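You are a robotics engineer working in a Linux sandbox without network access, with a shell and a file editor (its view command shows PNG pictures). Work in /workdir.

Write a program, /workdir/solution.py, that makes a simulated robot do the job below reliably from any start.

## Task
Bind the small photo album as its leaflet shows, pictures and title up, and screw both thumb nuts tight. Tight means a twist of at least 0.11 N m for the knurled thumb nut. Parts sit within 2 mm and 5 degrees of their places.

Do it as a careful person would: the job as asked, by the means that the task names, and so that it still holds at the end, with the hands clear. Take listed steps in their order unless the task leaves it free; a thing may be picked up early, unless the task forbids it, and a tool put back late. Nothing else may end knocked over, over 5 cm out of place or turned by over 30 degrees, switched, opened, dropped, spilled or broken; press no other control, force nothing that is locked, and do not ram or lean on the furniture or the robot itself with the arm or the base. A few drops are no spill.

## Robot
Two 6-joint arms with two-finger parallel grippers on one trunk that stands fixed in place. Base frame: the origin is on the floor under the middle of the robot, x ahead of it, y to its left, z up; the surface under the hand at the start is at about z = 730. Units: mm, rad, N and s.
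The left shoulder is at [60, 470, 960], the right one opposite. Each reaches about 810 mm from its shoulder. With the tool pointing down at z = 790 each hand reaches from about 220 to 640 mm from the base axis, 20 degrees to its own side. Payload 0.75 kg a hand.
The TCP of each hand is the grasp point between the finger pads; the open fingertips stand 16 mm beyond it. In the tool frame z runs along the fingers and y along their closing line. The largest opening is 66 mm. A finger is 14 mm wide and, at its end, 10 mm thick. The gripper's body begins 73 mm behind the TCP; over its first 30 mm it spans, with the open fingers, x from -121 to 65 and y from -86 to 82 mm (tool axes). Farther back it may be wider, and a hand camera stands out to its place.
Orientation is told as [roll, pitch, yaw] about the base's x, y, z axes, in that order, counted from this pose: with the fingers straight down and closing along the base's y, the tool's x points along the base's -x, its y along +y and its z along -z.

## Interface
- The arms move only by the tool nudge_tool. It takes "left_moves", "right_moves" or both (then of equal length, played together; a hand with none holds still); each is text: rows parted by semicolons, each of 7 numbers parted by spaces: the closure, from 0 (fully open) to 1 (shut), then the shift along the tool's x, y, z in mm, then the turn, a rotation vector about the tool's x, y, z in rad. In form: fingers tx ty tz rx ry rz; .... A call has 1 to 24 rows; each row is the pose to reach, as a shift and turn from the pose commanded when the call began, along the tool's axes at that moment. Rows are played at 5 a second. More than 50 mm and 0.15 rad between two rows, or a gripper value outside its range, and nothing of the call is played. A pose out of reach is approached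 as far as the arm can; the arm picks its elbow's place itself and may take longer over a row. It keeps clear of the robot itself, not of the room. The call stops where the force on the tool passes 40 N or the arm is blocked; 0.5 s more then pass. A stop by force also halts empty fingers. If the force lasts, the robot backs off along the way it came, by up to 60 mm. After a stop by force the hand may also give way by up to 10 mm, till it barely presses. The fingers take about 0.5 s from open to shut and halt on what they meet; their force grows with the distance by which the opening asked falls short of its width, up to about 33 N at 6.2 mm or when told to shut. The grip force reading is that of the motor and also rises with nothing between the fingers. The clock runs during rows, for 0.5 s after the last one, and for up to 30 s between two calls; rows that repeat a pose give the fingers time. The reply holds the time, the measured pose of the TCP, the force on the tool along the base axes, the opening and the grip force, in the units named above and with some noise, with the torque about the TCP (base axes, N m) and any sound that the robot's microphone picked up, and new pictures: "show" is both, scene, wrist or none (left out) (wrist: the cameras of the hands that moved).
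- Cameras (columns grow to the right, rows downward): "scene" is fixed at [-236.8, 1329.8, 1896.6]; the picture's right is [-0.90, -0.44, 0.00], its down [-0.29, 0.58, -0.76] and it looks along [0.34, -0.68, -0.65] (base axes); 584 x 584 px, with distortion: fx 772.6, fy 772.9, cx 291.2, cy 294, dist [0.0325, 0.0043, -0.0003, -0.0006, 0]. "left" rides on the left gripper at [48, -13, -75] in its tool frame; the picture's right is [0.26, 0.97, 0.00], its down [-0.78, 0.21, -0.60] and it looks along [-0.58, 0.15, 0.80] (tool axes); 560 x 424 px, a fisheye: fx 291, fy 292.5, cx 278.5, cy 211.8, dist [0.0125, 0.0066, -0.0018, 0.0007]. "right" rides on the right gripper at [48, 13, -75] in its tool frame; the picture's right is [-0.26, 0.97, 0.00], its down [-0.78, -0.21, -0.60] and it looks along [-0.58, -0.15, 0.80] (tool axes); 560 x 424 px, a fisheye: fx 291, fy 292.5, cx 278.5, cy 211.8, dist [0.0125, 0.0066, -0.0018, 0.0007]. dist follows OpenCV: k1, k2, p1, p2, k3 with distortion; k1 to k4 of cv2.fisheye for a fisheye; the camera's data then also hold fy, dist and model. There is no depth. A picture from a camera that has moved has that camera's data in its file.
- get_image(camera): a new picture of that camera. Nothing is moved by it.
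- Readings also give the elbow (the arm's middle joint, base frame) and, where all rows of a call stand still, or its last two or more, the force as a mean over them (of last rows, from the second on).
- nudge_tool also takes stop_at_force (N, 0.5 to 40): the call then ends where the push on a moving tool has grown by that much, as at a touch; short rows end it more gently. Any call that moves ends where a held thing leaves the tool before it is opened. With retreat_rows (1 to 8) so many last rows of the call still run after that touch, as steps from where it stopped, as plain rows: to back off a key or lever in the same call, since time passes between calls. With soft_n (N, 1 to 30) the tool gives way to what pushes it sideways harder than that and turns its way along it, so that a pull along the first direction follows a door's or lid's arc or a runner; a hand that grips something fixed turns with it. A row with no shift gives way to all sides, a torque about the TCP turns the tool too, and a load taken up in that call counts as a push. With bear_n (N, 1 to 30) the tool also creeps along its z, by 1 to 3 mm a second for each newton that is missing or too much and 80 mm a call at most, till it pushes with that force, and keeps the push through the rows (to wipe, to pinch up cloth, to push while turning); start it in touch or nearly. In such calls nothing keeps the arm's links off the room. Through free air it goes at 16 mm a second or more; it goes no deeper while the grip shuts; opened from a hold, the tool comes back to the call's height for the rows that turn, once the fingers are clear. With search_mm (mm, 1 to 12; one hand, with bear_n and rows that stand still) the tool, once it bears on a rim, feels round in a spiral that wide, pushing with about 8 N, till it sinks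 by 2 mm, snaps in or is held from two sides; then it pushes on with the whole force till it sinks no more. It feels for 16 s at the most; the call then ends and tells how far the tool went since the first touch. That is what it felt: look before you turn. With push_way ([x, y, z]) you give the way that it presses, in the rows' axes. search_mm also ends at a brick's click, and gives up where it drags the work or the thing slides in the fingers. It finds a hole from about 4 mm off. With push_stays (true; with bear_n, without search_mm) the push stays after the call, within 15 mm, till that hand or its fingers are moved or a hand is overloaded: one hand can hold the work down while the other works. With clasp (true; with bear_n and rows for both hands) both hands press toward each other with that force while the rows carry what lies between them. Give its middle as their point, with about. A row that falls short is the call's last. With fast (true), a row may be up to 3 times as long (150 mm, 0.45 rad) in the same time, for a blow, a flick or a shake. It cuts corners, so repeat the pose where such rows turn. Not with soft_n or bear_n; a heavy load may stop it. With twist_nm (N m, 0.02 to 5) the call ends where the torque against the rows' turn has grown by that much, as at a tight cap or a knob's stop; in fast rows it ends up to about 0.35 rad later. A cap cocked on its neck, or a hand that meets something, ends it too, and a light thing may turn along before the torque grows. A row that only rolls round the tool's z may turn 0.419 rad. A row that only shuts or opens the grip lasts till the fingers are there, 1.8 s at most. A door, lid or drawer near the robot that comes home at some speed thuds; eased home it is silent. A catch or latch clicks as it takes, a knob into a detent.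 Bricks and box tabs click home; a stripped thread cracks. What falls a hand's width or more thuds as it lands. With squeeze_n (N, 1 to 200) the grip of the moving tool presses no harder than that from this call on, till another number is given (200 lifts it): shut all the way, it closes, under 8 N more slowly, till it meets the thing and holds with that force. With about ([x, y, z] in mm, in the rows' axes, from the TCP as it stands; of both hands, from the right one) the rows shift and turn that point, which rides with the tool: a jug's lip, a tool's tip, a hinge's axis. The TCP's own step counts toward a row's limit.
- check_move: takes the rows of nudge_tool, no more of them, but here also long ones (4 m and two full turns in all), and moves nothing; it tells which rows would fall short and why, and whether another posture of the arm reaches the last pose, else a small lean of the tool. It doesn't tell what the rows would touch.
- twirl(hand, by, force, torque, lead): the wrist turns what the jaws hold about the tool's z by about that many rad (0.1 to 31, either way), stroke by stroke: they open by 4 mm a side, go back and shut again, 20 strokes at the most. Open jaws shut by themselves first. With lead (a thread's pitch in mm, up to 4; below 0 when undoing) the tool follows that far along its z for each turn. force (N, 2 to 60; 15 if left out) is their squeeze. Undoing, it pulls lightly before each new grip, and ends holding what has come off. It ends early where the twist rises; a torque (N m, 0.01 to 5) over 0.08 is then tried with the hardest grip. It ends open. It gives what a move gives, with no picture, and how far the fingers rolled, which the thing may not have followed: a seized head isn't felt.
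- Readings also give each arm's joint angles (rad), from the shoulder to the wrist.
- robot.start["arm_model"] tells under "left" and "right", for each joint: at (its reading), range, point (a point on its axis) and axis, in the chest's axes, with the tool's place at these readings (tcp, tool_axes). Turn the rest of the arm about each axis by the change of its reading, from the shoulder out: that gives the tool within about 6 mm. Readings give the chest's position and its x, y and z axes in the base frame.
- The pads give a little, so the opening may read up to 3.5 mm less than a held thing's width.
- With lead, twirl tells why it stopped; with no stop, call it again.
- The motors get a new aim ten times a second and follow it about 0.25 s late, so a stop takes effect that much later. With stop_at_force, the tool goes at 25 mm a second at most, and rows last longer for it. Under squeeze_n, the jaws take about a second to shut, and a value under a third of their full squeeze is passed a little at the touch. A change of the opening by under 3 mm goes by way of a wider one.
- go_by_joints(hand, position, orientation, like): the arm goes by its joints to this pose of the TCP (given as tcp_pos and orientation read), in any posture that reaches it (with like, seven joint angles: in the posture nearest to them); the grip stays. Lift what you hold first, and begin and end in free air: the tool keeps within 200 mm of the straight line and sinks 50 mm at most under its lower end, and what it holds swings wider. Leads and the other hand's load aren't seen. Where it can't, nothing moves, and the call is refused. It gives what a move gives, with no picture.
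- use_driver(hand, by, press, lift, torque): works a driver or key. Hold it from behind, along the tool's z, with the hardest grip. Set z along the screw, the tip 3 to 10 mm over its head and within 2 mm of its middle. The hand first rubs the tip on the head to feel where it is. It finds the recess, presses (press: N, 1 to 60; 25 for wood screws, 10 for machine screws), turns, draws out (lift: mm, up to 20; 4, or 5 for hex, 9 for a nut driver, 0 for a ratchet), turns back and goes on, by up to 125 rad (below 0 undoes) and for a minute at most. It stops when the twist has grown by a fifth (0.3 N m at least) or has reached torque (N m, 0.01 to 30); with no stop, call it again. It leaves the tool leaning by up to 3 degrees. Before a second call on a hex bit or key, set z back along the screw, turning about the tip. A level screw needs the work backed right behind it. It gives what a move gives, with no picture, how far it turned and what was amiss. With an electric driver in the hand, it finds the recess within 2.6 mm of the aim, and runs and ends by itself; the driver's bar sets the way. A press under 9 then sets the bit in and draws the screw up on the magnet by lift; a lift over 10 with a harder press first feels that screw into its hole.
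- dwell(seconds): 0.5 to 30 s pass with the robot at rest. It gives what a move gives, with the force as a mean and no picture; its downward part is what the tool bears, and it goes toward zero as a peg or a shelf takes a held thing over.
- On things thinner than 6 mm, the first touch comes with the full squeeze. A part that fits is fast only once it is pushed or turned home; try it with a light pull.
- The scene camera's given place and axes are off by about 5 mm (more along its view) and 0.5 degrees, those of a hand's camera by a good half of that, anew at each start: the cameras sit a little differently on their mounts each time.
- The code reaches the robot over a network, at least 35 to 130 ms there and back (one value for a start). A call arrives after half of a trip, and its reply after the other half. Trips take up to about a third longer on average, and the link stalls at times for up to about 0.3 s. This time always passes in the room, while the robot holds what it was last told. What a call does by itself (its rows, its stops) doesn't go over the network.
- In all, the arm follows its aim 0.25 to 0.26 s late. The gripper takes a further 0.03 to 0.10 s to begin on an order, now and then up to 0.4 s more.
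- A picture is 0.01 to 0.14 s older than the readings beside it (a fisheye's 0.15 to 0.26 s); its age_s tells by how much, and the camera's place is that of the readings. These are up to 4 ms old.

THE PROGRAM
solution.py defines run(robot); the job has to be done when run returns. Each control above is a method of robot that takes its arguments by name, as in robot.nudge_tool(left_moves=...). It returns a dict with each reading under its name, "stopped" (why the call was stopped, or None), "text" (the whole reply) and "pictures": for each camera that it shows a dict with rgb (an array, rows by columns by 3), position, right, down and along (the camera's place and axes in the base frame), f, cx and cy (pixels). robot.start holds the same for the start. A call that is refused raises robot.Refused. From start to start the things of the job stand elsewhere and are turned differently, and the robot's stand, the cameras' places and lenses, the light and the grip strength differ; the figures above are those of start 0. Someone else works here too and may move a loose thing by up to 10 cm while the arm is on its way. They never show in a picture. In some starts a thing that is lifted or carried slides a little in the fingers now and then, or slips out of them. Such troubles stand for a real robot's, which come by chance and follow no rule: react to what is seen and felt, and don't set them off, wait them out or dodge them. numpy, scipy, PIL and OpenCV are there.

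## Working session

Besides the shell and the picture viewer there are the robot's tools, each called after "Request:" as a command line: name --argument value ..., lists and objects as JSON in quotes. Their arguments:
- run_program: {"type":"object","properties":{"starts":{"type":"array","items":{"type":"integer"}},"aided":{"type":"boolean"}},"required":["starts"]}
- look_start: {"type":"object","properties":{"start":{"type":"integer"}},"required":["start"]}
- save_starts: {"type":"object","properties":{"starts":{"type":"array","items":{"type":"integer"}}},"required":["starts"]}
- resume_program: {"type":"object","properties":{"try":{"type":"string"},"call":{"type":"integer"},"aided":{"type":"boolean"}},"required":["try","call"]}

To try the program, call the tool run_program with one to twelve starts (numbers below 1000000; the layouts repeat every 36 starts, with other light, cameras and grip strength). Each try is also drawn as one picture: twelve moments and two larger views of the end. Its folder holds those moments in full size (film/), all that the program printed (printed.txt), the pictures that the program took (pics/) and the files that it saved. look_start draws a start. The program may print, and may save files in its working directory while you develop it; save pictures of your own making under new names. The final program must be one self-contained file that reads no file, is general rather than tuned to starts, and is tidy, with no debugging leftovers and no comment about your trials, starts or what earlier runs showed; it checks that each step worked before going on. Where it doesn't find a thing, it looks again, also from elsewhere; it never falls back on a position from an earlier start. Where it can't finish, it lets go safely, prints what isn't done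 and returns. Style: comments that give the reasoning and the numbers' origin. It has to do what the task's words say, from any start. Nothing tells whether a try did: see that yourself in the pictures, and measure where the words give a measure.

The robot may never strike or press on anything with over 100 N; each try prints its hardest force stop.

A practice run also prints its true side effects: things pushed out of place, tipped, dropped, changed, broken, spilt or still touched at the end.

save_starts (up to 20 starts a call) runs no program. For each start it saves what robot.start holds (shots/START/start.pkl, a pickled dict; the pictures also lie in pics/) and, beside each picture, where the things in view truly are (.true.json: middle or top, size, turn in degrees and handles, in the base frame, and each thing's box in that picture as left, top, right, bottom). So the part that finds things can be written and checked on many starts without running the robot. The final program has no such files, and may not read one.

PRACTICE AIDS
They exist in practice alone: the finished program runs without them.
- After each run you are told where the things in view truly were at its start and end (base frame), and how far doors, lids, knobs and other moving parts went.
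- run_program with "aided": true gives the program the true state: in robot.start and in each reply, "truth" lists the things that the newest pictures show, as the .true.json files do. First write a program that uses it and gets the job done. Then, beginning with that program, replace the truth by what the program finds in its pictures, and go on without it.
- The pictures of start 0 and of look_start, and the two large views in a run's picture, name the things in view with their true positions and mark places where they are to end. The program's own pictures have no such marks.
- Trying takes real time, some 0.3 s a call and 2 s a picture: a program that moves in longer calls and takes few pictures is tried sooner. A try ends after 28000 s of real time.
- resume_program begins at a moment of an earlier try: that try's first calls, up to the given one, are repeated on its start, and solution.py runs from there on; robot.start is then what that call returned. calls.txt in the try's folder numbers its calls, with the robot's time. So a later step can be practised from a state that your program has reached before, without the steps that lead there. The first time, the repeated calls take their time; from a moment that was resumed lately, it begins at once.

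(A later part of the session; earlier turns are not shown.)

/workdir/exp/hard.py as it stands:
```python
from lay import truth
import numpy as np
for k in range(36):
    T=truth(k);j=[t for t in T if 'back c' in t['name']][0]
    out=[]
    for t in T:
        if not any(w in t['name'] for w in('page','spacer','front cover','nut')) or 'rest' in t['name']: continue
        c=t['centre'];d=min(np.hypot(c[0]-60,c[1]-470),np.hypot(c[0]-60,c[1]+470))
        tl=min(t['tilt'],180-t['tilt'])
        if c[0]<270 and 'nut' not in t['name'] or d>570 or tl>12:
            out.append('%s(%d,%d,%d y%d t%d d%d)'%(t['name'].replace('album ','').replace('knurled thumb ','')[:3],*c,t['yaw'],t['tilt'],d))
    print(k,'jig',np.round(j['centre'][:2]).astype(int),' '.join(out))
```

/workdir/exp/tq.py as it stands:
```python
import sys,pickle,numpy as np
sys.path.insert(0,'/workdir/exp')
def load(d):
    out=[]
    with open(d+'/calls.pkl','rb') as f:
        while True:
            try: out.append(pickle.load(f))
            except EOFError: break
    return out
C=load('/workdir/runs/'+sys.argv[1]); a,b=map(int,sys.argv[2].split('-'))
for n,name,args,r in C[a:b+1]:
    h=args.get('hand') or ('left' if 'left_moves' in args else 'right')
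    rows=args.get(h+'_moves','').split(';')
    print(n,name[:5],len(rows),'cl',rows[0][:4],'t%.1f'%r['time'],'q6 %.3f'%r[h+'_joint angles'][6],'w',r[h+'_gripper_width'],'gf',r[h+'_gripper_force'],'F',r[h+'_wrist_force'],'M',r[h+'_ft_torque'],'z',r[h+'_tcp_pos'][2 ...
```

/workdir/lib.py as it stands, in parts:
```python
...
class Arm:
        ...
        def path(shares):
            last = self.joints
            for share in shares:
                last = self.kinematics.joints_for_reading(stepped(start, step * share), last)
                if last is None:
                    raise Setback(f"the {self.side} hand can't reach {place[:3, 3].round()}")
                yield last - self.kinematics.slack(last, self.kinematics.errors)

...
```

```bash
cd /workdir && grep -n "STOP\|free\|SETBACK\|DONE thumb" runs/023_start35/say.txt | cut -c1-170 | tail -45; grep -n "STOP\|free\|SETBACK\|DONE thumb" runs/023_start10/say.txt | cut -c1-170 | tail -25
```

```text
59:[213 59s] SETBACK the right hand was stopped in row 9 (right hand): the force on the tool passed its limit at 40 N (the readings are from after the stop); the commande
212:[698 131s] DONE thumb nut
214:[715 131s]      0 free [0.8  0.49 0.12] [ 0.61  0.5  -1.02] 0.07 25.9
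216:[724 131s]      1 free [ 0.63  0.37 -0.33] [ 0.64  0.36 -0.23] 0.01 26.0
218:[734 132s]      2 free [-0.36  0.16  0.51] [ 0.54 -0.15  0.69] 0.02 25.7
220:[743 132s]      3 free [0.8  0.29 1.25] [ 1.14 -0.15  1.36] 0.06 26.3
222:[753 132s]      4 free [0.49 0.49 2.16] [0.81 0.47 2.46] 0.01 26.1
224:[762 132s]      5 free [1.26 0.51 2.83] [0.81 0.26 3.15] 0.0 26.0
227:[773 133s]      6 STOP [0.62 0.29 1.57] [0.46 0.85 1.78] at -2.46
230:[785 133s]      7 STOP [0.05 0.25 2.5 ] [0.16 0.24 2.6 ] at 2.22
233:[791 133s] SETBACK the right hand was stopped in row 3 (right hand): the held thing left the tool; the commanded pose is now the measured one
237:[814 136s]      0 STOP [-0.19  0.01 -0.44] [-0.66  0.2  -1.71] at 2.14
240:[821 136s]      1 STOP [-0.39  0.02 -1.32] [ 0.23 -0.3  -1.13] at 2.09
242:[830 136s]      2 free [ 0.11  0.01 -0.65] [ 0.42 -0.4  -0.44] 0.12 25.9
245:[836 136s]      3 STOP [ 0.51 -0.6  -0.15] [ 0.24 -0.02  0.06] at 0.49
248:[843 136s]      4 STOP [-0.16  0.38  0.84] [0.31 0.1  0.83] at 2.10
251:[850 136s]      5 STOP [0.21 0.1  1.13] [ 1.1  -0.5   1.22] at 2.00
254:[859 136s]      6 STOP [-0.36  0.26  1.83] [-0.24  0.33  1.91] at 2.03
257:[866 136s]      7 STOP [0.23 0.35 2.71] [2.43 0.52 5.92] at 2.42
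259:[876 137s]      8 free [-0.78 -0.21  1.3 ] [ 0.05 -0.12 -0.98] 0.08 25.9
261:[883 137s]      9 free [ 0.39  0.02 -0.61] [ 0.03  0.39 -0.1 ] 0.16 26.3
264:[891 137s]      10 STOP [0.59 0.52 0.58] [0.38 0.83 0.68] at 0.36
267:[898 137s]      11 STOP [0.16 0.24 1.07] [ 0.58 -0.18  1.18] at 1.96
270:[906 137s]      12 STOP [ 0.14 -0.05  1.78] [ 1.01 -0.63  1.96] at 1.95
273:[917 137s]      13 STOP [0.45 0.01 2.78] [1.73 0.9  6.16] at 2.62
276:[926 137s]      14 STOP [-0.4  -0.49  0.85] [-0.56  0.08  1.15] at 1.91
278:[933 137s]      15 free [ 0.11 -0.1   1.71] [ 0.62 -0.62  2.03] -0.05 25.9
279:[936 138s] SETBACK the nut doesn't come tight
283:[959 140s]      0 STOP [-0.14 -0.25 -0.33] [-0.79  0.12 -1.38] at 2.43
286:[967 140s]      1 STOP [ 0.39 -0.27 -0.91] [ 0.52 -0.3  -0.61] at 1.83
289:[974 141s]      2 STOP [ 0.38  0.33 -0.23] [ 1.67 -0.57 -0.36] at 1.86
292:[983 141s]      3 STOP [-0.17 -0.53  0.61] [-0.16 -0.14  0.69] at 2.43
304:[1023 145s] DONE thumb nut
306:[1040 145s]      0 free [-0.03 -0.23 -2.85] [ 0.38 -0.33 -3.83] 0.0 25.8
308:[1049 145s]      1 free [ 0.81  0.25 -2.86] [ 0.41 -0.15 -2.65] 0.05 25.5
310:[1059 146s]      2 free [-0.56 -0.27 -1.59] [ 0.3  -0.95 -1.08] 0.03 26.0
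312:[1068 146s]      3 free [ 0.72  0.34 -0.13] [ 0.63  0.23 -0.22] 0.05 26.2
314:[1078 146s]      4 free [0.82 0.23 0.37] [ 0.26 -0.08  1.01] 0.01 26.0
316:[1087 146s]      5 free [0.88 0.2  1.89] [ 0.68 -0.2   1.39] 0.02 25.6
318:[1096 146s]      6 free [1.58 0.9  1.94] [0.63 0.08 2.09] 0.15 26.3
320:[1104 146s] SETBACK there is no nut on the post
322:[1115 149s] DONE thumb nut
324:[1126 149s]      0 free [0.25 0.32 0.94] [ 0.47 -0.08 -1.82] 0.12 25.8
327:[1134 149s]      1 STOP [ 0.78  0.51 -0.95] [ 1.07  0.61 -0.97] at 2.76
330:[1144 149s]      2 STOP [ 0.69  0.1  -0.45] [ 0.59  0.2  -0.46] at 2.80
177:[579 103s] DONE thumb nut
179:[593 103s]      0 free [-0.02  0.7  -1.5 ] [ 0.28  0.31 -3.28] 0.06 28.6
181:[603 103s]      1 free [-0.13  0.42 -1.77] [ 0.57  0.52 -1.89] 0.05 29.3
183:[612 103s]      2 free [ 0.37  0.62 -1.38] [ 0.37  0.12 -1.59] 0.04 28.7
185:[621 104s]      3 free [ 0.17  0.53 -1.58] [ 0.17  0.23 -1.48] 0.03 28.8
187:[630 104s]      4 free [ 0.27  0.72 -0.9 ] [ 0.67  0.93 -0.8 ] 0.0 28.8
189:[640 104s]      5 free [-0.26  0.16  0.13] [-0.05  0.24  0.52] 0.08 28.8
191:[649 104s]      6 free [-0.04  1.13  0.7 ] [-0.64  1.12  1.2 ] 0.24 29.3
194:[659 104s]      7 STOP [-0.45  0.22  1.29] [-0.23  0.6   1.28] at 2.64
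197:[673 105s]      8 STOP [-0.34  0.1   1.67] [-0.54  0.3   1.38] at 2.73
209:[716 110s] DONE thumb nut
211:[735 111s]      0 free [ 0.71 -0.86 -2.62] [ 0.38 -0.45 -3.44] 0.04 29.1
213:[748 111s]      1 free [-0.25  0.04  2.33] [ 0.56 -0.3   2.39] 0.05 29.1
215:[757 111s]      2 free [ 0.54 -0.08  2.36] [ 0.54 -0.55  3.03] -0.01 29.3
217:[768 112s]      3 free [ 0.55 -0.24  1.74] [ 0.34 -0.43  2.43] 0.05 29.2
219:[780 112s]      4 free [0.08 1.39 1.04] [-0.61  0.62  0.72] 0.03 29.1
221:[789 112s]      5 free [0.06 0.76 1.77] [ 0.08 -0.03  2.18] 0.06 28.7
224:[798 112s]      6 STOP [ 0.89 -0.79  2.65] [ 0.76 -0.85  2.8 ] at -2.65
227:[811 112s]      7 STOP [ 0.7   0.12 -1.26] [ 0.69  0.33 -1.27] at 2.79
```

```bash
cd /workdir && python exp/tq.py 023_start16 1510-1665 | grep " tw" | cut -c1-170; echo; python exp/tq.py 023_start35 1036-1100 | grep " tw" | cut -c1-170; echo;  python exp/tq.py 023_start10 590-675 | grep " tw" | cut -c1-170
```

```text
1523 nudge 13 cl 1.00 t2928.7 q6 0.012 w 16.5 gf 22.0 F [-2.8, 3.0, 2.5] M [-0.05, -0.12, 0.18] z 791.0  tw
1524 nudge 14 cl 1.00 t2932.1 q6 -2.840 w 16.7 gf 22.3 F [0.5, 1.7, 4.3] M [0.06, 0.01, 0.03] z 790.6  tw
1532 nudge 13 cl 1.00 t2947.3 q6 0.016 w 16.3 gf 22.1 F [-0.8, 0.5, -0.4] M [-0.06, -0.15, 0.16] z 791.4  tw
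1533 nudge 14 cl 1.00 t2951.0 q6 -2.847 w 16.8 gf 21.9 F [0.1, -0.3, -0.7] M [0.01, -0.1, 0.04] z 791.6  tw
1541 nudge 13 cl 1.00 t2966.7 q6 0.012 w 16.7 gf 22.4 F [-2.0, 3.3, -0.1] M [-0.12, -0.25, 0.15] z 792.6  tw
1542 nudge 14 cl 1.00 t2970.1 q6 -2.841 w 17.0 gf 22.5 F [2.4, -1.3, -0.3] M [0.19, 0.21, 0.05] z 792.9  tw
1551 nudge 13 cl 1.00 t2987.9 q6 0.019 w 16.3 gf 21.7 F [2.8, -0.5, -0.7] M [0.13, 0.16, 0.19] z 794.0  tw
1552 nudge 14 cl 1.00 t2991.4 q6 -2.841 w 16.9 gf 22.1 F [0.4, 1.1, 1.1] M [-0.12, -0.2, 0.05] z 794.2  tw
1561 nudge 13 cl 1.00 t3006.5 q6 1.552 w 16.5 gf 21.9 F [-3.0, 2.6, -0.4] M [-0.2, -0.16, -0.01] z 795.2 stopped in row 8 (left hand): the torque grew by the amount  tw
1568 nudge 23 cl 1.00 t3020.7 q6 1.492 w 16.4 gf 22.4 F [1.2, -0.7, -0.9] M [0.07, 0.04, -0.11] z 796.0 stopped in row 21 (left hand): the torque grew by the amount tw
1575 nudge 23 cl 1.00 t3036.3 q6 1.372 w 16.5 gf 21.8 F [0.1, -0.3, 0.7] M [-0.11, -0.02, 0.18] z 796.6  tw
1584 nudge 13 cl 1.00 t3053.0 q6 0.017 w 16.1 gf 21.9 F [2.4, -1.9, 0.2] M [0.13, 0.17, 0.23] z 792.8  tw
1585 nudge 14 cl 1.00 t3056.5 q6 -2.847 w 16.9 gf 21.5 F [2.2, -2.7, 1.4] M [0.18, 0.18, 0.08] z 793.3  tw
1594 nudge 13 cl 1.00 t3073.1 q6 0.012 w 16.5 gf 22.2 F [-4.8, 4.2, 3.4] M [-0.07, -0.18, 0.16] z 791.5  tw
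1595 nudge 14 cl 1.00 t3077.0 q6 -2.838 w 17.2 gf 21.8 F [1.3, -0.7, 4.0] M [-0.09, 0.06, 0.07] z 791.0  tw
1603 nudge 13 cl 1.00 t3093.4 q6 0.016 w 16.5 gf 22.0 F [1.7, -2.4, 0.1] M [0.17, 0.14, 0.15] z 791.8  tw
1604 nudge 14 cl 1.00 t3097.2 q6 -2.841 w 16.9 gf 22.2 F [1.8, -2.1, 0.5] M [0.11, 0.15, 0.11] z 792.0  tw
1613 nudge 13 cl 1.00 t3114.3 q6 0.017 w 16.5 gf 22.0 F [3.3, -3.7, -0.6] M [0.21, 0.19, 0.14] z 793.1  tw
1614 nudge 14 cl 1.00 t3118.1 q6 -2.843 w 16.8 gf 22.0 F [1.9, -1.9, 0.6] M [0.14, 0.22, 0.11] z 793.6  tw
1623 nudge 13 cl 1.00 t3135.1 q6 0.014 w 16.4 gf 22.4 F [2.6, -1.0, 0.7] M [0.15, 0.2, 0.17] z 794.8  tw
1624 nudge 14 cl 1.00 t3139.2 q6 -2.843 w 16.7 gf 22.6 F [0.5, -1.7, -0.3] M [0.1, 0.06, 0.06] z 795.1  tw
1633 nudge 13 cl 1.00 t3157.1 q6 0.257 w 0.0 gf 15.8 F [0.4, -0.7, -0.2] M [0.07, 0.01, -0.07] z 800.1 stopped in row 13 (left hand): the held thing left the tool; tw
1644 nudge 23 cl 1.00 t3179.5 q6 1.365 w 16.6 gf 22.1 F [0.3, -0.2, 0.2] M [-0.12, -0.06, 0.15] z 793.5  tw
1650 nudge 13 cl 1.00 t3192.2 q6 0.012 w 16.4 gf 22.5 F [-3.2, 3.0, 0.5] M [-0.1, -0.19, 0.1] z 794.2  tw
1651 nudge 14 cl 1.00 t3197.3 q6 -2.833 w 16.8 gf 22.3 F [-0.9, 1.3, 0.2] M [-0.03, -0.01, 0.12] z 794.7  tw
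1660 nudge 13 cl 1.00 t3214.2 q6 0.012 w 16.5 gf 22.0 F [2.4, -2.2, 0.0] M [0.2, 0.16, 0.11] z 796.3  tw
1661 nudge 14 cl 1.00 t3219.2 q6 -2.843 w 16.8 gf 21.9 F [0.7, -0.3, -0.7] M [0.06, 0.12, 0.07] z 796.2  tw

1039 nudge 13 cl 1.00 t2023.2 q6 -0.009 w 16.2 gf 26.2 F [-1.9, -3.1, 3.6] M [0.1, -0.03, 0.01] z 792.0  tw
1040 nudge 14 cl 1.00 t2026.7 q6 2.845 w 16.2 gf 25.8 F [-0.5, -1.5, 11.2] M [-0.08, 0.09, 0.0] z 791.5  tw
1048 nudge 13 cl 1.00 t2039.9 q6 -0.005 w 16.3 gf 26.0 F [-1.1, -3.2, 0.8] M [0.23, -0.2, 0.04] z 792.6  tw
1049 nudge 14 cl 1.00 t2043.3 q6 2.843 w 16.2 gf 25.5 F [1.8, 1.5, 0.9] M [-0.17, 0.1, 0.05] z 792.7  tw
1058 nudge 13 cl 1.00 t2058.1 q6 -0.007 w 16.6 gf 25.5 F [-0.1, -1.5, 0.2] M [0.07, -0.14, 0.05] z 794.1  tw
1059 nudge 14 cl 1.00 t2061.6 q6 2.840 w 16.3 gf 26.0 F [-2.5, -4.4, 0.6] M [0.19, -0.17, 0.03] z 794.2  tw
1067 nudge 13 cl 1.00 t2075.0 q6 -0.002 w 16.8 gf 25.8 F [-1.8, -2.7, 1.1] M [0.25, -0.14, -0.01] z 795.1  tw
1068 nudge 14 cl 1.00 t2078.4 q6 2.843 w 17.0 gf 26.2 F [-0.2, 0.9, -0.2] M [-0.15, 0.1, 0.05] z 795.1  tw
1077 nudge 13 cl 1.00 t2093.5 q6 -0.010 w 16.9 gf 25.9 F [-2.2, -2.1, -0.5] M [0.28, -0.16, 0.07] z 796.0  tw
1078 nudge 14 cl 1.00 t2096.9 q6 2.855 w 16.9 gf 26.0 F [-0.2, -1.4, 0.1] M [0.25, -0.12, 0.01] z 796.3  tw
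1086 nudge 13 cl 1.00 t2110.1 q6 -0.007 w 16.3 gf 26.7 F [2.6, 4.4, 1.6] M [-0.21, 0.24, 0.0] z 796.8  tw
1087 nudge 14 cl 1.00 t2113.5 q6 2.848 w 16.3 gf 25.6 F [0.4, 0.7, -0.3] M [-0.14, 0.21, 0.02] z 796.7  tw
1095 nudge 13 cl 1.00 t2126.6 q6 -0.010 w 16.4 gf 26.3 F [-4.0, -4.1, 0.6] M [0.16, -0.04, 0.04] z 797.1  tw
1096 nudge 14 cl 1.00 t2130.8 q6 2.838 w 17.0 gf 26.3 F [-0.6, -0.8, -1.2] M [-0.14, 0.09, 0.15] z 797.4  tw

592 nudge 13 cl 1.00 t1123.5 q6 -0.010 w 16.7 gf 29.2 F [-0.9, -2.5, 4.8] M [-0.03, -0.04, 0.06] z 790.8  tw
593 nudge 14 cl 1.00 t1127.0 q6 2.841 w 16.2 gf 28.6 F [-3.6, -5.7, 6.3] M [0.18, -0.2, 0.06] z 790.0  tw
602 nudge 13 cl 1.00 t1142.1 q6 -0.012 w 16.7 gf 29.3 F [1.1, 1.9, 0.4] M [-0.11, 0.07, -0.01] z 791.4  tw
603 nudge 14 cl 1.00 t1145.6 q6 2.845 w 16.7 gf 29.3 F [3.2, 4.8, -0.3] M [-0.02, -0.04, 0.05] z 791.4  tw
611 nudge 13 cl 1.00 t1159.1 q6 -0.002 w 16.7 gf 29.2 F [0.9, 1.7, -0.8] M [-0.25, 0.07, 0.01] z 792.1  tw
612 nudge 14 cl 1.00 t1162.5 q6 2.845 w 16.7 gf 28.7 F [3.4, 3.9, 0.3] M [-0.23, 0.08, 0.04] z 791.7  tw
620 nudge 13 cl 1.00 t1176.1 q6 -0.014 w 16.6 gf 28.9 F [0.3, 1.4, 0.6] M [-0.2, 0.06, -0.01] z 791.7  tw
621 nudge 14 cl 1.00 t1179.6 q6 2.845 w 16.7 gf 28.8 F [0.3, 1.4, 0.7] M [-0.01, -0.08, 0.03] z 791.8  tw
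629 nudge 13 cl 1.00 t1193.2 q6 -0.012 w 16.2 gf 29.1 F [2.0, 2.6, -0.2] M [-0.24, 0.0, 0.05] z 792.5  tw
630 nudge 14 cl 1.00 t1196.7 q6 2.845 w 16.2 gf 28.8 F [4.9, 6.8, -0.5] M [-0.16, 0.1, 0.0] z 792.5  tw
639 nudge 13 cl 1.00 t1211.9 q6 -0.005 w 16.6 gf 29.0 F [3.1, 4.6, -0.7] M [-0.11, 0.08, -0.01] z 793.7  tw
640 nudge 14 cl 1.00 t1215.4 q6 2.841 w 16.6 gf 28.8 F [-0.8, 0.3, 0.1] M [0.07, -0.19, 0.08] z 793.8  tw
648 nudge 13 cl 1.00 t1229.2 q6 -0.012 w 16.8 gf 29.0 F [-0.7, -1.2, 0.1] M [-0.14, -0.02, 0.04] z 794.1  tw
649 nudge 14 cl 1.00 t1234.3 q6 2.831 w 16.3 gf 29.3 F [2.0, 3.8, 0.4] M [-0.13, 0.17, 0.24] z 794.5  tw
659 nudge 13 cl 1.00 t1248.8 q6 -2.641 w 16.7 gf 29.1 F [2.9, 4.1, 0.9] M [-0.15, 0.16, -0.16] z 794.6 stopped in row 3 (right hand): the torque grew by the amount tw
673 nudge 23 cl 1.00 t1267.7 q6 -2.726 w 16.4 gf 29.0 F [-2.0, -3.2, 0.3] M [0.2, -0.16, -0.12] z 794.7 stopped in row 3 (right hand): the torque grew by the amount tw
```

```bash
cd /workdir && ls runs/023_start35 runs/023_start35/film | head -40; cat runs/023_start35/printed.txt | tail; cat shots/0/pics/000_scene.true.json | python -c "
import json,sys
for t in json.load(sys.stdin):
    if 'nut' in str(t.get('name')): print(t)
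"
```

```text
runs/023_start35:
cal.pkl
calls.pkl
calls.txt
film
film.png
pics
printed.txt
say.txt
solution.py

runs/023_start35/film:
00_0s.png
01_51s.png
02_102s.png
03_197s.png
04_310s.png
05_486s.png
06_787s.png
07_971s.png
08_1195s.png
09_1477s.png
10_1827s.png
11_2237s.png
9 {60.0: np.True_, -60.0: np.True_} setbacks 4 calls 1151 cpu 149Traceback (most recent call last):
  File "<string>", line 4, in <module>
    if 'nut' in str(t.get('name')): print(t)
                    ^^^^^
AttributeError: 'str' object has no attribute 'get'
```

```bash
cd /workdir && python -c "
import json
d=json.load(open('shots/0/pics/000_scene.true.json'))
print(d.keys() if isinstance(d,dict) else len(d))
for k,v in d.items():
    if isinstance(v,list):
        for t in v:
            if 'nut' in str(t): print(t)
    else: print(k,str(v)[:300])
"; cat build.py; cat exp/x4.py | head -70
```

```text
dict_keys(['time_s', 'things'])
time_s 0.0
{'name': 'knurled thumb nut', 'centre': [355.0, 30.0, 737.0], 'size': [17.0, 17.0, 13.0], 'yaw': 93.0, 'tilt': 0, 'foot_top_z': [730.0, 743.0], 'box': [306, 271, 313, 280]}
{'name': 'knurled thumb nut', 'centre': [361.0, -63.0, 737.0], 'size': [17.0, 17.0, 13.0], 'yaw': -36.0, 'tilt': 0, 'foot_top_z': [730.0, 743.0], 'box': [319, 250, 327, 258]}
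"""build.py [final] [extra.py]: concatenate src/*.py into solution.py; 'final' strips lines ending '# dbg' and dbg files."""
import glob,sys
final='final' in sys.argv
parts=[open(f).read().strip('\n') for f in sorted(glob.glob('/workdir/src/*.py')) if not(final and 'dbg' in f)]
parts+=[open(f).read() for f in sys.argv[1:] if f.endswith('.py')]
s='\n\n\n'.join(parts)+'\n'
if final: s=''.join(l for l in s.splitlines(True) if not l.rstrip().endswith('# dbg'))
open('/workdir/'+('lib.py' if 'lib' in sys.argv else 'solution.py'),'w').write(s)
def grasp_pose(flip,offset,tilt,depth):
    return tool_pose(flip*offset,0,-depth+7*abs(np.sin(tilt)),0 if flip>0 else np.pi,tilt)@pose((0,0,-16))
def show(p): return np.r_[p[:3,3],np.degrees(turn_of(p[:3,:3]@turn((0,0,-yaw_of(p))))[:2]),np.degrees(yaw_of(p))]
def sb(a,b):
    s=step_between(a,b);return np.r_[s[:3],np.degrees(s[3:])]
def refit(sh,views,p,cov=spread(3,3,3,.05,.05,.04)):
    f=Fit(sh,views,p,cov);say('  fit',sh.name,show(f.pose),'n%d %.2f'%(f.support,f.share),'sd',np.sqrt(np.diag(f.covariance))*[1,1,1,57,57,57]);return f.pose
def pick(a,sh,p,G,cov=spread(3,3,3,.05,.05,.04)):
    a.grip(min(66,sh.width+16))
    a.travel(raised(p@G,90));v0=a.look();p=refit(sh,[v0],p,cov)
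    a.glide(raised(p@G,35));v=a.look();p=refit(sh,[v0,v],p)
    for h in(14,0):
        a.glide(raised(p@G,h),8,learn=h>0);say('  at',h,sb(raised(p@G,h),a.tool))
    a.grip(0);say('  closed',a.opening,sb(p@G,a.tool));v=a.look();p=refit(sh,[v],p);say('  in hand',sb(inverse(G),inverse(a.tool)@p))
    H=inverse(a.tool)@p
    a.glide(raised(a.tool,40),8);v=a.look();p=refit(sh,[v],a.tool@H);say('  lifted, slid',sb(H,inverse(a.tool)@p),a.opening)
    return inverse(a.tool)@p
def put(a,sh,H,jig,z):
    seat=jig@pose((0,HOLE_Y-sh.hole_y,0));seat=flat_pose(*seat[:2,3],JIG_TOP,yaw_of(seat))
    if sh is SPACER_STRIP and a.flip: seat=seat@HALF_TURN
    at=lambda h:raised(seat,h)@inverse(H)
    a.travel(at(POST_TOP+40));v=a.look();p=refit(sh,[v],a.tool@H);say('  carried, slid',sb(H,inverse(a.tool)@p),a.opening);H=inverse(a.tool)@p
    for h in(24,12,3):
        a.glide(at(POST_TOP+h),5);say('  over',h,sb(raised(seat,POST_TOP+h),a.tool@H))
    a.look()
    a.glide(at(POST_TOP-8),3,learn=False);say('  in',sb(raised(seat,POST_TOP-8),a.tool@H));v=a.look();p=refit(sh,[v],a.tool@H);say('  slid',sb(H,inverse(a.tool)@p),a.opening)
    a.glide(at(z+(7 if sh is SPACER_STRIP else 1)),4,learn=False);say('  down',sb(raised(seat,z),a.tool@H));v=a.look();p=refit(sh,[v],a.tool@H);say('  slid',sb(H,inverse(a.tool)@p),a.opening)
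    a.grip(min(66,sh.width+9));a.look();a.glide(raised(a.tool,45),8);a.grip(66);v=a.look();p=refit(sh,[v],raised(seat,z));say('  PLACED',sb(raised(seat,z),p))

def run(robot):
    robot=Tap(robot,38);A,pl,T,P,S=thaw('/workdir/runs/009_start0/state.pkl');a=A['left'];jig=pl[BACK_COVER];jig=flat_pose(*jig[:2,3],JIG_TOP,yaw_of(jig))
    a.rise();a.take_aim();a.leads=LEADS.copy()
    try:
        p=flat_pose(352,34,730,0);G=tool_pose(0,0,3+16,np.pi);a.grip(32)
        a.travel(raised(p@G,90));v0=a.look();p=refit(NUT,[v0],p,spread(4,4,.5,.001,.001,.001))
        a.glide(raised(p@G,35));v=a.look();p=refit(NUT,[v0,v],p,spread(2,2,2,.001,.001,.001))
        for h in(14,7,0):
            a.glide(raised(p@G,h),8,learn=h>0);say('  at',h,sb(raised(p@G,h),a.tool))
        a.trim(p@G,[(0,0,10)],.5);a.look();a.grip(0);say('  closed',a.opening,sb(p@G,a.tool));v=a.look();p=refit(NUT,[v],p,spread(2,2,1,.001,.001,.001));H=inverse(a.tool)@p;say('  in hand',H[:3,3])
        a.glide(raised(a.tool,40),8);v=a.look();p=refit(NUT,[v],a.tool@H,spread(2,2,1,.001,.001,.001));say('  lifted',(inverse(a.tool)@p)[:3,3],a.opening)
        post=flat_pose(*carry(jig,(-60,21.5,36)),-np.pi/2);at=lambda h:raised(post,h)@inverse(H)
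        a.travel(at(50));a.look()
        for h in(24,12,3):
            a.glide(at(h),5);say('  over',h,sb(raised(post,h),a.tool@H))
        a.trim(at(3),[H[:3,3]],.5);a.look();top=a.tool
        def tr(tag):
            r=robot.nudge_tool(left_moves='%f 0 0 0 0 0 0;%f 0 0 0 0 0 0'%(a.closure,a.closure),show='wrist');a.read(r)
            say(tag,sb(post,a.tool@H),'lead',(a.aim-a.joints)*1e3,'M',r['left_ft_torque'],a.opening,[(t['name'][-5:],t['centre'],t['yaw'],t['tilt']) for t in r['truth'] if ('nut' in t['name'] and t['centre'][2]>750) or 'back c' in t['name']])
        for h in(-2,-5,-7):
            a.glide(raised(top,h-3),2,learn=False);say('  in',h,sb(post,a.tool@H),(a.aim-a.joints)*1e3)
        tr('set');a.aim0=a.aim.copy()
        a.relax();tr('neutral');a.grip(28);tr('open')
        def roll(to,pace=.3,**k):
            n=int(abs(to-a.aim[5])/pace)+1
            return a.play([np.r_[a.aim[:5],x] for x in np.linspace(a.aim[5],to,n+1)[1:]],**k)
        a.glide(raised(a.tool,25));roll(2.85);tr('above');yaw=yaw_of(a.tool)
        c=lambda h:tool_pose(*post[:2,3],post[2,3]-5+3+16+h,yaw)
        for h in(14,7,0): a.glide(c(h),4);say('  centre',sb(c(h),a.tool))
        a.trim(c(0),[(0,0,10)],.4);a.relax()
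        for i in range(7):
            a.grip(0,squeeze_n=15);a.grip(0);tr('shut')
            if i<2: 
                q=a.joints.copy();a.glide(raised(a.tool,-4),2,learn=False)
            for x in(1,-1,-2.9):
                r=roll(x);say('   ',x,sb(post,a.tool@H)[:3],'lead',(a.aim-a.joints)*1e3,r['left_ft_torque'],r['left_wrist_force'])
            tr('turned')
            if i<2:a.relax()
            a.grip(28);tr('open');roll(2.9)
    except Setback as e: say('SETBACK',e)
    pickle.dump(LOG,open('moves.pkl','wb'))
```

```bash
cd /workdir && python - <<'EOF'
import sys,pickle,re
sys.path.insert(0,'exp')
def load(d):
    out=[]
    with open(d+'/calls.pkl','rb') as f:
        while True:
            try: out.append(pickle.load(f))
            except EOFError: break
    return out
C=load('runs/023_start7')
k=0
for n,name,a,r in C:
    if 'out of reach' in r['text']:
        k+=1
        if k<3: print(n, r['text'][:700]); print(r.keys())
        else: print(n, [l for l in r['text'].split('\n') if 'reach' in l][0][:260])
        if k>8: break
EOF
cd exp && python hard.py
```

```text
99 time: 225.9
left_tcp_pos: [192.5, 262.2, 846.6]
left_orientation: [-0.086, -0.543, -3.019]
left_wrist_force: [1.5, -0.8, 2.8]
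left_ft_torque: [0.14, 0.17, -0.1]
left_gripper_width: 65.7
left_gripper_force: 0.1
left_joint angles: [0.731, 0.202, 0.0, 2.213, 0.365, 1.19, -2.531]
left_elbow: [146.9, 391.9, 1242.1]
left hand out of reach, approached as far as the arm can: row 4 (row 4: the arm would meet the robot's body; short by 5.0 mm and 0.0 rad)
right_tcp_pos: [334.3, -499.4, 980.7]
right_orientation: [-0.014, -0.04, 0.025]
right_wrist_force: [1.0, 0.2, 0.0]
right_ft_torque: [-0.01, -0.01, -0.03]
right_gripper_width: 66.3
right_gripper_force: 0.0
right_joint angles: [-0.099, -0.262, 0.0, 2.1
dict_keys(['stopped', 'text', 'time', 'left_tcp_pos', 'left_orientation', 'left_wrist_force', 'left_ft_torque', 'left_gripper_width', 'left_gripper_force', 'left_joint angles', 'left_elbow', 'left hand out of reach, approached as far as the arm can', 'right_tcp_pos', 'right_orientation', 'right_wrist_force', 'right_ft_torque', 'right_gripper_width', 'right_gripper_force', 'right_joint angles', 'right_elbow', "left joints allow a turn about the tool's z of", 'chest position', 'chest axes', 'pictures'])
101 time: 228.1
left_tcp_pos: [191.9, 262.7, 845.3]
left_orientation: [-0.091, -0.546, -3.018]
left_wrist_force: [-0.5, 1.6, 3.0]
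left_ft_torque: [0.14, 0.16, -0.07]
left_gripper_width: 65.7
left_gripper_force: 0.0
left_joint angles: [0.731, 0.208, 0.0, 2.215, 0.365, 1.189, -2.531]
left_elbow: [150.3, 389.8, 1243.5]
left hand out of reach, approached as far as the arm can: row 3 (row 3: the arm would meet the robot's body; short by 24.0 mm and 0.0 rad)
right_tcp_pos: [334.3, -499.4, 981.0]
right_orientation: [-0.014, -0.042, 0.024]
right_wrist_force: [0.5, 0.0, 0.1]
right_ft_torque: [0.0, -0.05, 0.01]
right_gripper_width: 66.3
right_gripper_force: 0.2
right_joint angles: [-0.099, -0.262, 0.0, 2.
dict_keys(['stopped', 'text', 'time', 'left_tcp_pos', 'left_orientation', 'left_wrist_force', 'left_ft_torque', 'left_gripper_width', 'left_gripper_force', 'left_joint angles', 'left_elbow', 'left hand out of reach, approached as far as the arm can', 'right_tcp_pos', 'right_orientation', 'right_wrist_force', 'right_ft_torque', 'right_gripper_width', 'right_gripper_force', 'right_joint angles', 'right_elbow', "left joints allow a turn about the tool's z of", 'chest position', 'chest axes', 'pictures'])
109 left hand out of reach, approached as far as the arm can: row 15 (row 15: the arm would meet the robot's body; short by 5.0 mm and 0.0 rad)
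487 left hand out of reach, approached as far as the arm can: row 4 (row 4: the arm would meet the robot's body; short by 3.0 mm and 0.0 rad)
489 left hand out of reach, approached as far as the arm can: row 2 (row 2: the arm would meet the robot's body; short by 11.0 mm and 0.0 rad)
494 left hand out of reach, approached as far as the arm can: row 16 (row 16: the arm would meet the robot's body; short by 5.0 mm and 0.0 rad)
518 left hand out of reach, approached as far as the arm can: row 19 (row 19: the arm would meet the robot's body; short by 6.0 mm and 0.0 rad)
533 left hand out of reach, approached as far as the arm can: row 4 (row 4: the arm would meet the robot's body; short by 7.0 mm and 0.0 rad)
535 left hand out of reach, approached as far as the arm can: row 2 (row 2: the arm would meet the robot's body; short by 6.0 mm and 0.0 rad)
0 jig [285 100] spa(252,415,747 y119 t0 d199) gre(479,-5,748 y-1 t0 d625) fro(482,84,748 y-1 t0 d571)
1 jig [335 -50] ora(332,-247,744 y-13 t23 d351) spa(561,60,747 y8 t0 d647) gre(555,-184,748 y-3 t0 d571) fro(524,7,748 y179 t0 d655)
2 jig [285   0] ora(426,-235,745 y177 t23 d434) spa(239,366,745 y-79 t9 d207) gre(420,-136,754 y-7 t15 d491) fro(457,-13,748 y-5 t0 d605) nut(356,-131,747 y-54 t15 d450)
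3 jig [335   0] ora(516,-107,748 y-129 t0 d582) fro(527,45,748 y12 t0 d631) nut(641,-145,737 y-130 t0 d665)
4 jig [335   0] spa(257,313,731 y-103 t0 d251) fro(520,10,748 y0 t0 d650)
5 jig [285 100] spa(246,390,755 y-93 t9 d202) gre(481,19,748 y-4 t0 d616)
6 jig [335   0] blu(469,52,747 y179 t10 d584) gre(529,-111,748 y2 t0 d590) spa(588,208,740 y-101 t18 d589) fro(527,-22,748 y2 t0 d647)
7 jig [285 100] spa(233,368,747 y-86 t0 d200) ora(470,-68,748 y0 t0 d574) spa(200,303,731 y-88 t0 d217) yel(415,371,747 y101 t14 d368) gre(470,21,748 y0 t0 d608) fro(533,159,743 y-87 t18 d566)
8 jig [285   0] spa(197,321,731 y78 t0 d202) spa(265,226,744 y-92 t9 d318) gre(482,-83,748 y2 t0 d572) fro(479,5,748 y2 t0 d625)
9 jig [285  50] spa(209,403,747 y-66 t0 d163) fro(486,40,748 y3 t0 d605)
10 jig [335   0] blu(443,388,741 y-89 t16 d391) ora(458,73,746 y108 t15 d562) gre(511,-185,744 y82 t14 d533) spa(476,97,747 y53 t15 d558)
11 jig [285 100] gre(525,91,744 y87 t9 d599) nut(544,11,737 y58 t0 d667)
12 jig [385   0] gre(562,-95,748 y-7 t0 d626) fro(528,26,748 y15 t0 d645) nut(630,-210,737 y-57 t0 d626)
13 jig [335 -50] gre(550,-139,748 y-3 t0 d591) fro(558,162,748 y128 t0 d585)
14 jig [385  50] blu(555,135,748 y7 t0 d597) ora(589,-130,748 y7 t0 d628) yel(524,334,748 y121 t23 d483) gre(578,-42,748 y7 t0 d671) fro(566,47,748 y7 t0 d659)
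15 jig [335  50] ora(567,-123,748 y7 t0 d614) spa(261,363,747 y-65 t0 d227) gre(557,-35,748 y7 t0 d660) fro(546,53,748 y7 t0 d640)
16 jig [385 100] blu(580,187,748 y-3 t0 d592) ora(516,-119,746 y-178 t22 d575) gre(569,9,748 y-3 t0 d686) fro(575,98,748 y-3 t0 d635) nut(442,-30,737 y141 t0 d582)
17 jig [285 100] spa(220,369,747 y-83 t0 d189) spa(264,375,747 y-83 t0 d225) gre(452,9,748 y-1 t0 d605)
18 jig [335   0] blu(520,99,748 y0 t0 d590) spa(256,301,731 y80 t0 d258) gre(520,-79,748 y0 t0 d603) fro(520,10,748 y0 t0 d650) nut(592,34,737 y-139 t0 d687)
19 jig [335 -50] blu(496,29,748 y8 t10 d620) ora(329,-236,740 y166 t14 d356) spa(325,278,759 y-62 t16 d327) yel(399,243,745 y8 t14 d407) fro(548,-50,748 y3 t0 d643)
20 jig [385   0] spa(523,62,747 y171 t0 d617) gre(566,-87,748 y4 t0 d634) fro(560,1,748 y4 t0 d685)
21 jig [285 100] spa(216,392,747 y-96 t0 d174) ora(466,-67,748 y-2 t0 d572) spa(260,383,747 y-99 t0 d218) yel(506,297,747 y111 t13 d478) gre(469,22,748 y-2 t0 d606)
22 jig [335 -50] fro(503,-48,748 y3 t0 d611) nut(665,-230,737 y-34 t0 d650)
23 jig [ 385 -100] blu(559,70,748 y4 t0 d639) gre(625,-225,747 y96 t21 d615) spa(595,185,740 y61 t10 d606) fro(578,-89,748 y-2 t0 d643)
24 jig [335 100] gre(525,18,748 y-2 t0 d648) fro(527,107,748 y-2 t0 d591) nut(631,-107,737 y-145 t0 d676) nut(299,-127,738 y-31 t87 d418)
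25 jig [285  50] spa(202,-43,731 y-88 t0 d449) spa(200,275,731 y-79 t180 d240) gre(500,-18,748 y0 t0 d630) spa(237,363,747 y95 t0 d206) fro(501,71,748 y0 t0 d594) nut(354,-109,747 y78 t18 d465)
26 jig [335 100] gre(520,30,748 y3 t0 d636) fro(514,119,748 y3 t0 d573)
27 jig [335 -50] spa(263,211,749 y53 t2 d329) gre(537,-99,748 y0 t0 d604) fro(538,-10,748 y0 t0 d663) nut(395,-264,738 y-15 t87 d393)
28 jig [285 100] ora(474,-73,748 y-4 t0 d573) spa(442,470,736 y106 t16 d382) yel(400,432,751 y143 t16 d342) spa(544,355,741 y-112 t60 d497) gre(480,16,748 y-4 t0 d618)
29 jig [335 -50] blu(538,51,748 y2 t0 d635) spa(255,116,731 y-88 t0 d404) gre(545,-127,748 y2 t0 d594) fro(542,-38,748 y2 t0 d647)
30 jig [335 -50] gre(520,-129,748 y0 t0 d572) fro(532,-40,748 y-167 t0 d638) nut(413,-6,737 y152 t0 d583) nut(599,-250,737 y-137 t0 d582)
31 jig [285 100] blu(392,445,746 y-95 t21 d332) spa(231,467,731 y-104 t0 d171) ora(245,-100,738 y32 t5 d413) gre(470,21,748 y0 t0 d608) nut(551,-120,737 y88 t0 d602)
32 jig [385 -50] ora(551,-130,748 y15 t0 d597) gre(568,-39,748 y3 t0 d666) fro(563,50,748 y3 t0 d655)
33 jig [335   0] blu(534,104,748 y1 t0 d598) spa(268,339,731 y-84 t0 d245) gre(536,-74,748 y1 t0 d619) fro(535,15,748 y1 t0 d657)
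34 jig [385  50] gre(570,-29,748 y0 t0 d674) spa(584,179,747 y-178 t0 d599) fro(570,60,748 y0 t0 d654) nut(484,-20,737 y-49 t0 d618)
35 jig [ 335 -150] spa(247,-63,731 y84 t0 d447) yel(466,167,743 y143 t22 d506) spa(514,31,747 y3 t0 d631) fro(563,-105,748 y125 t0 d621)
```

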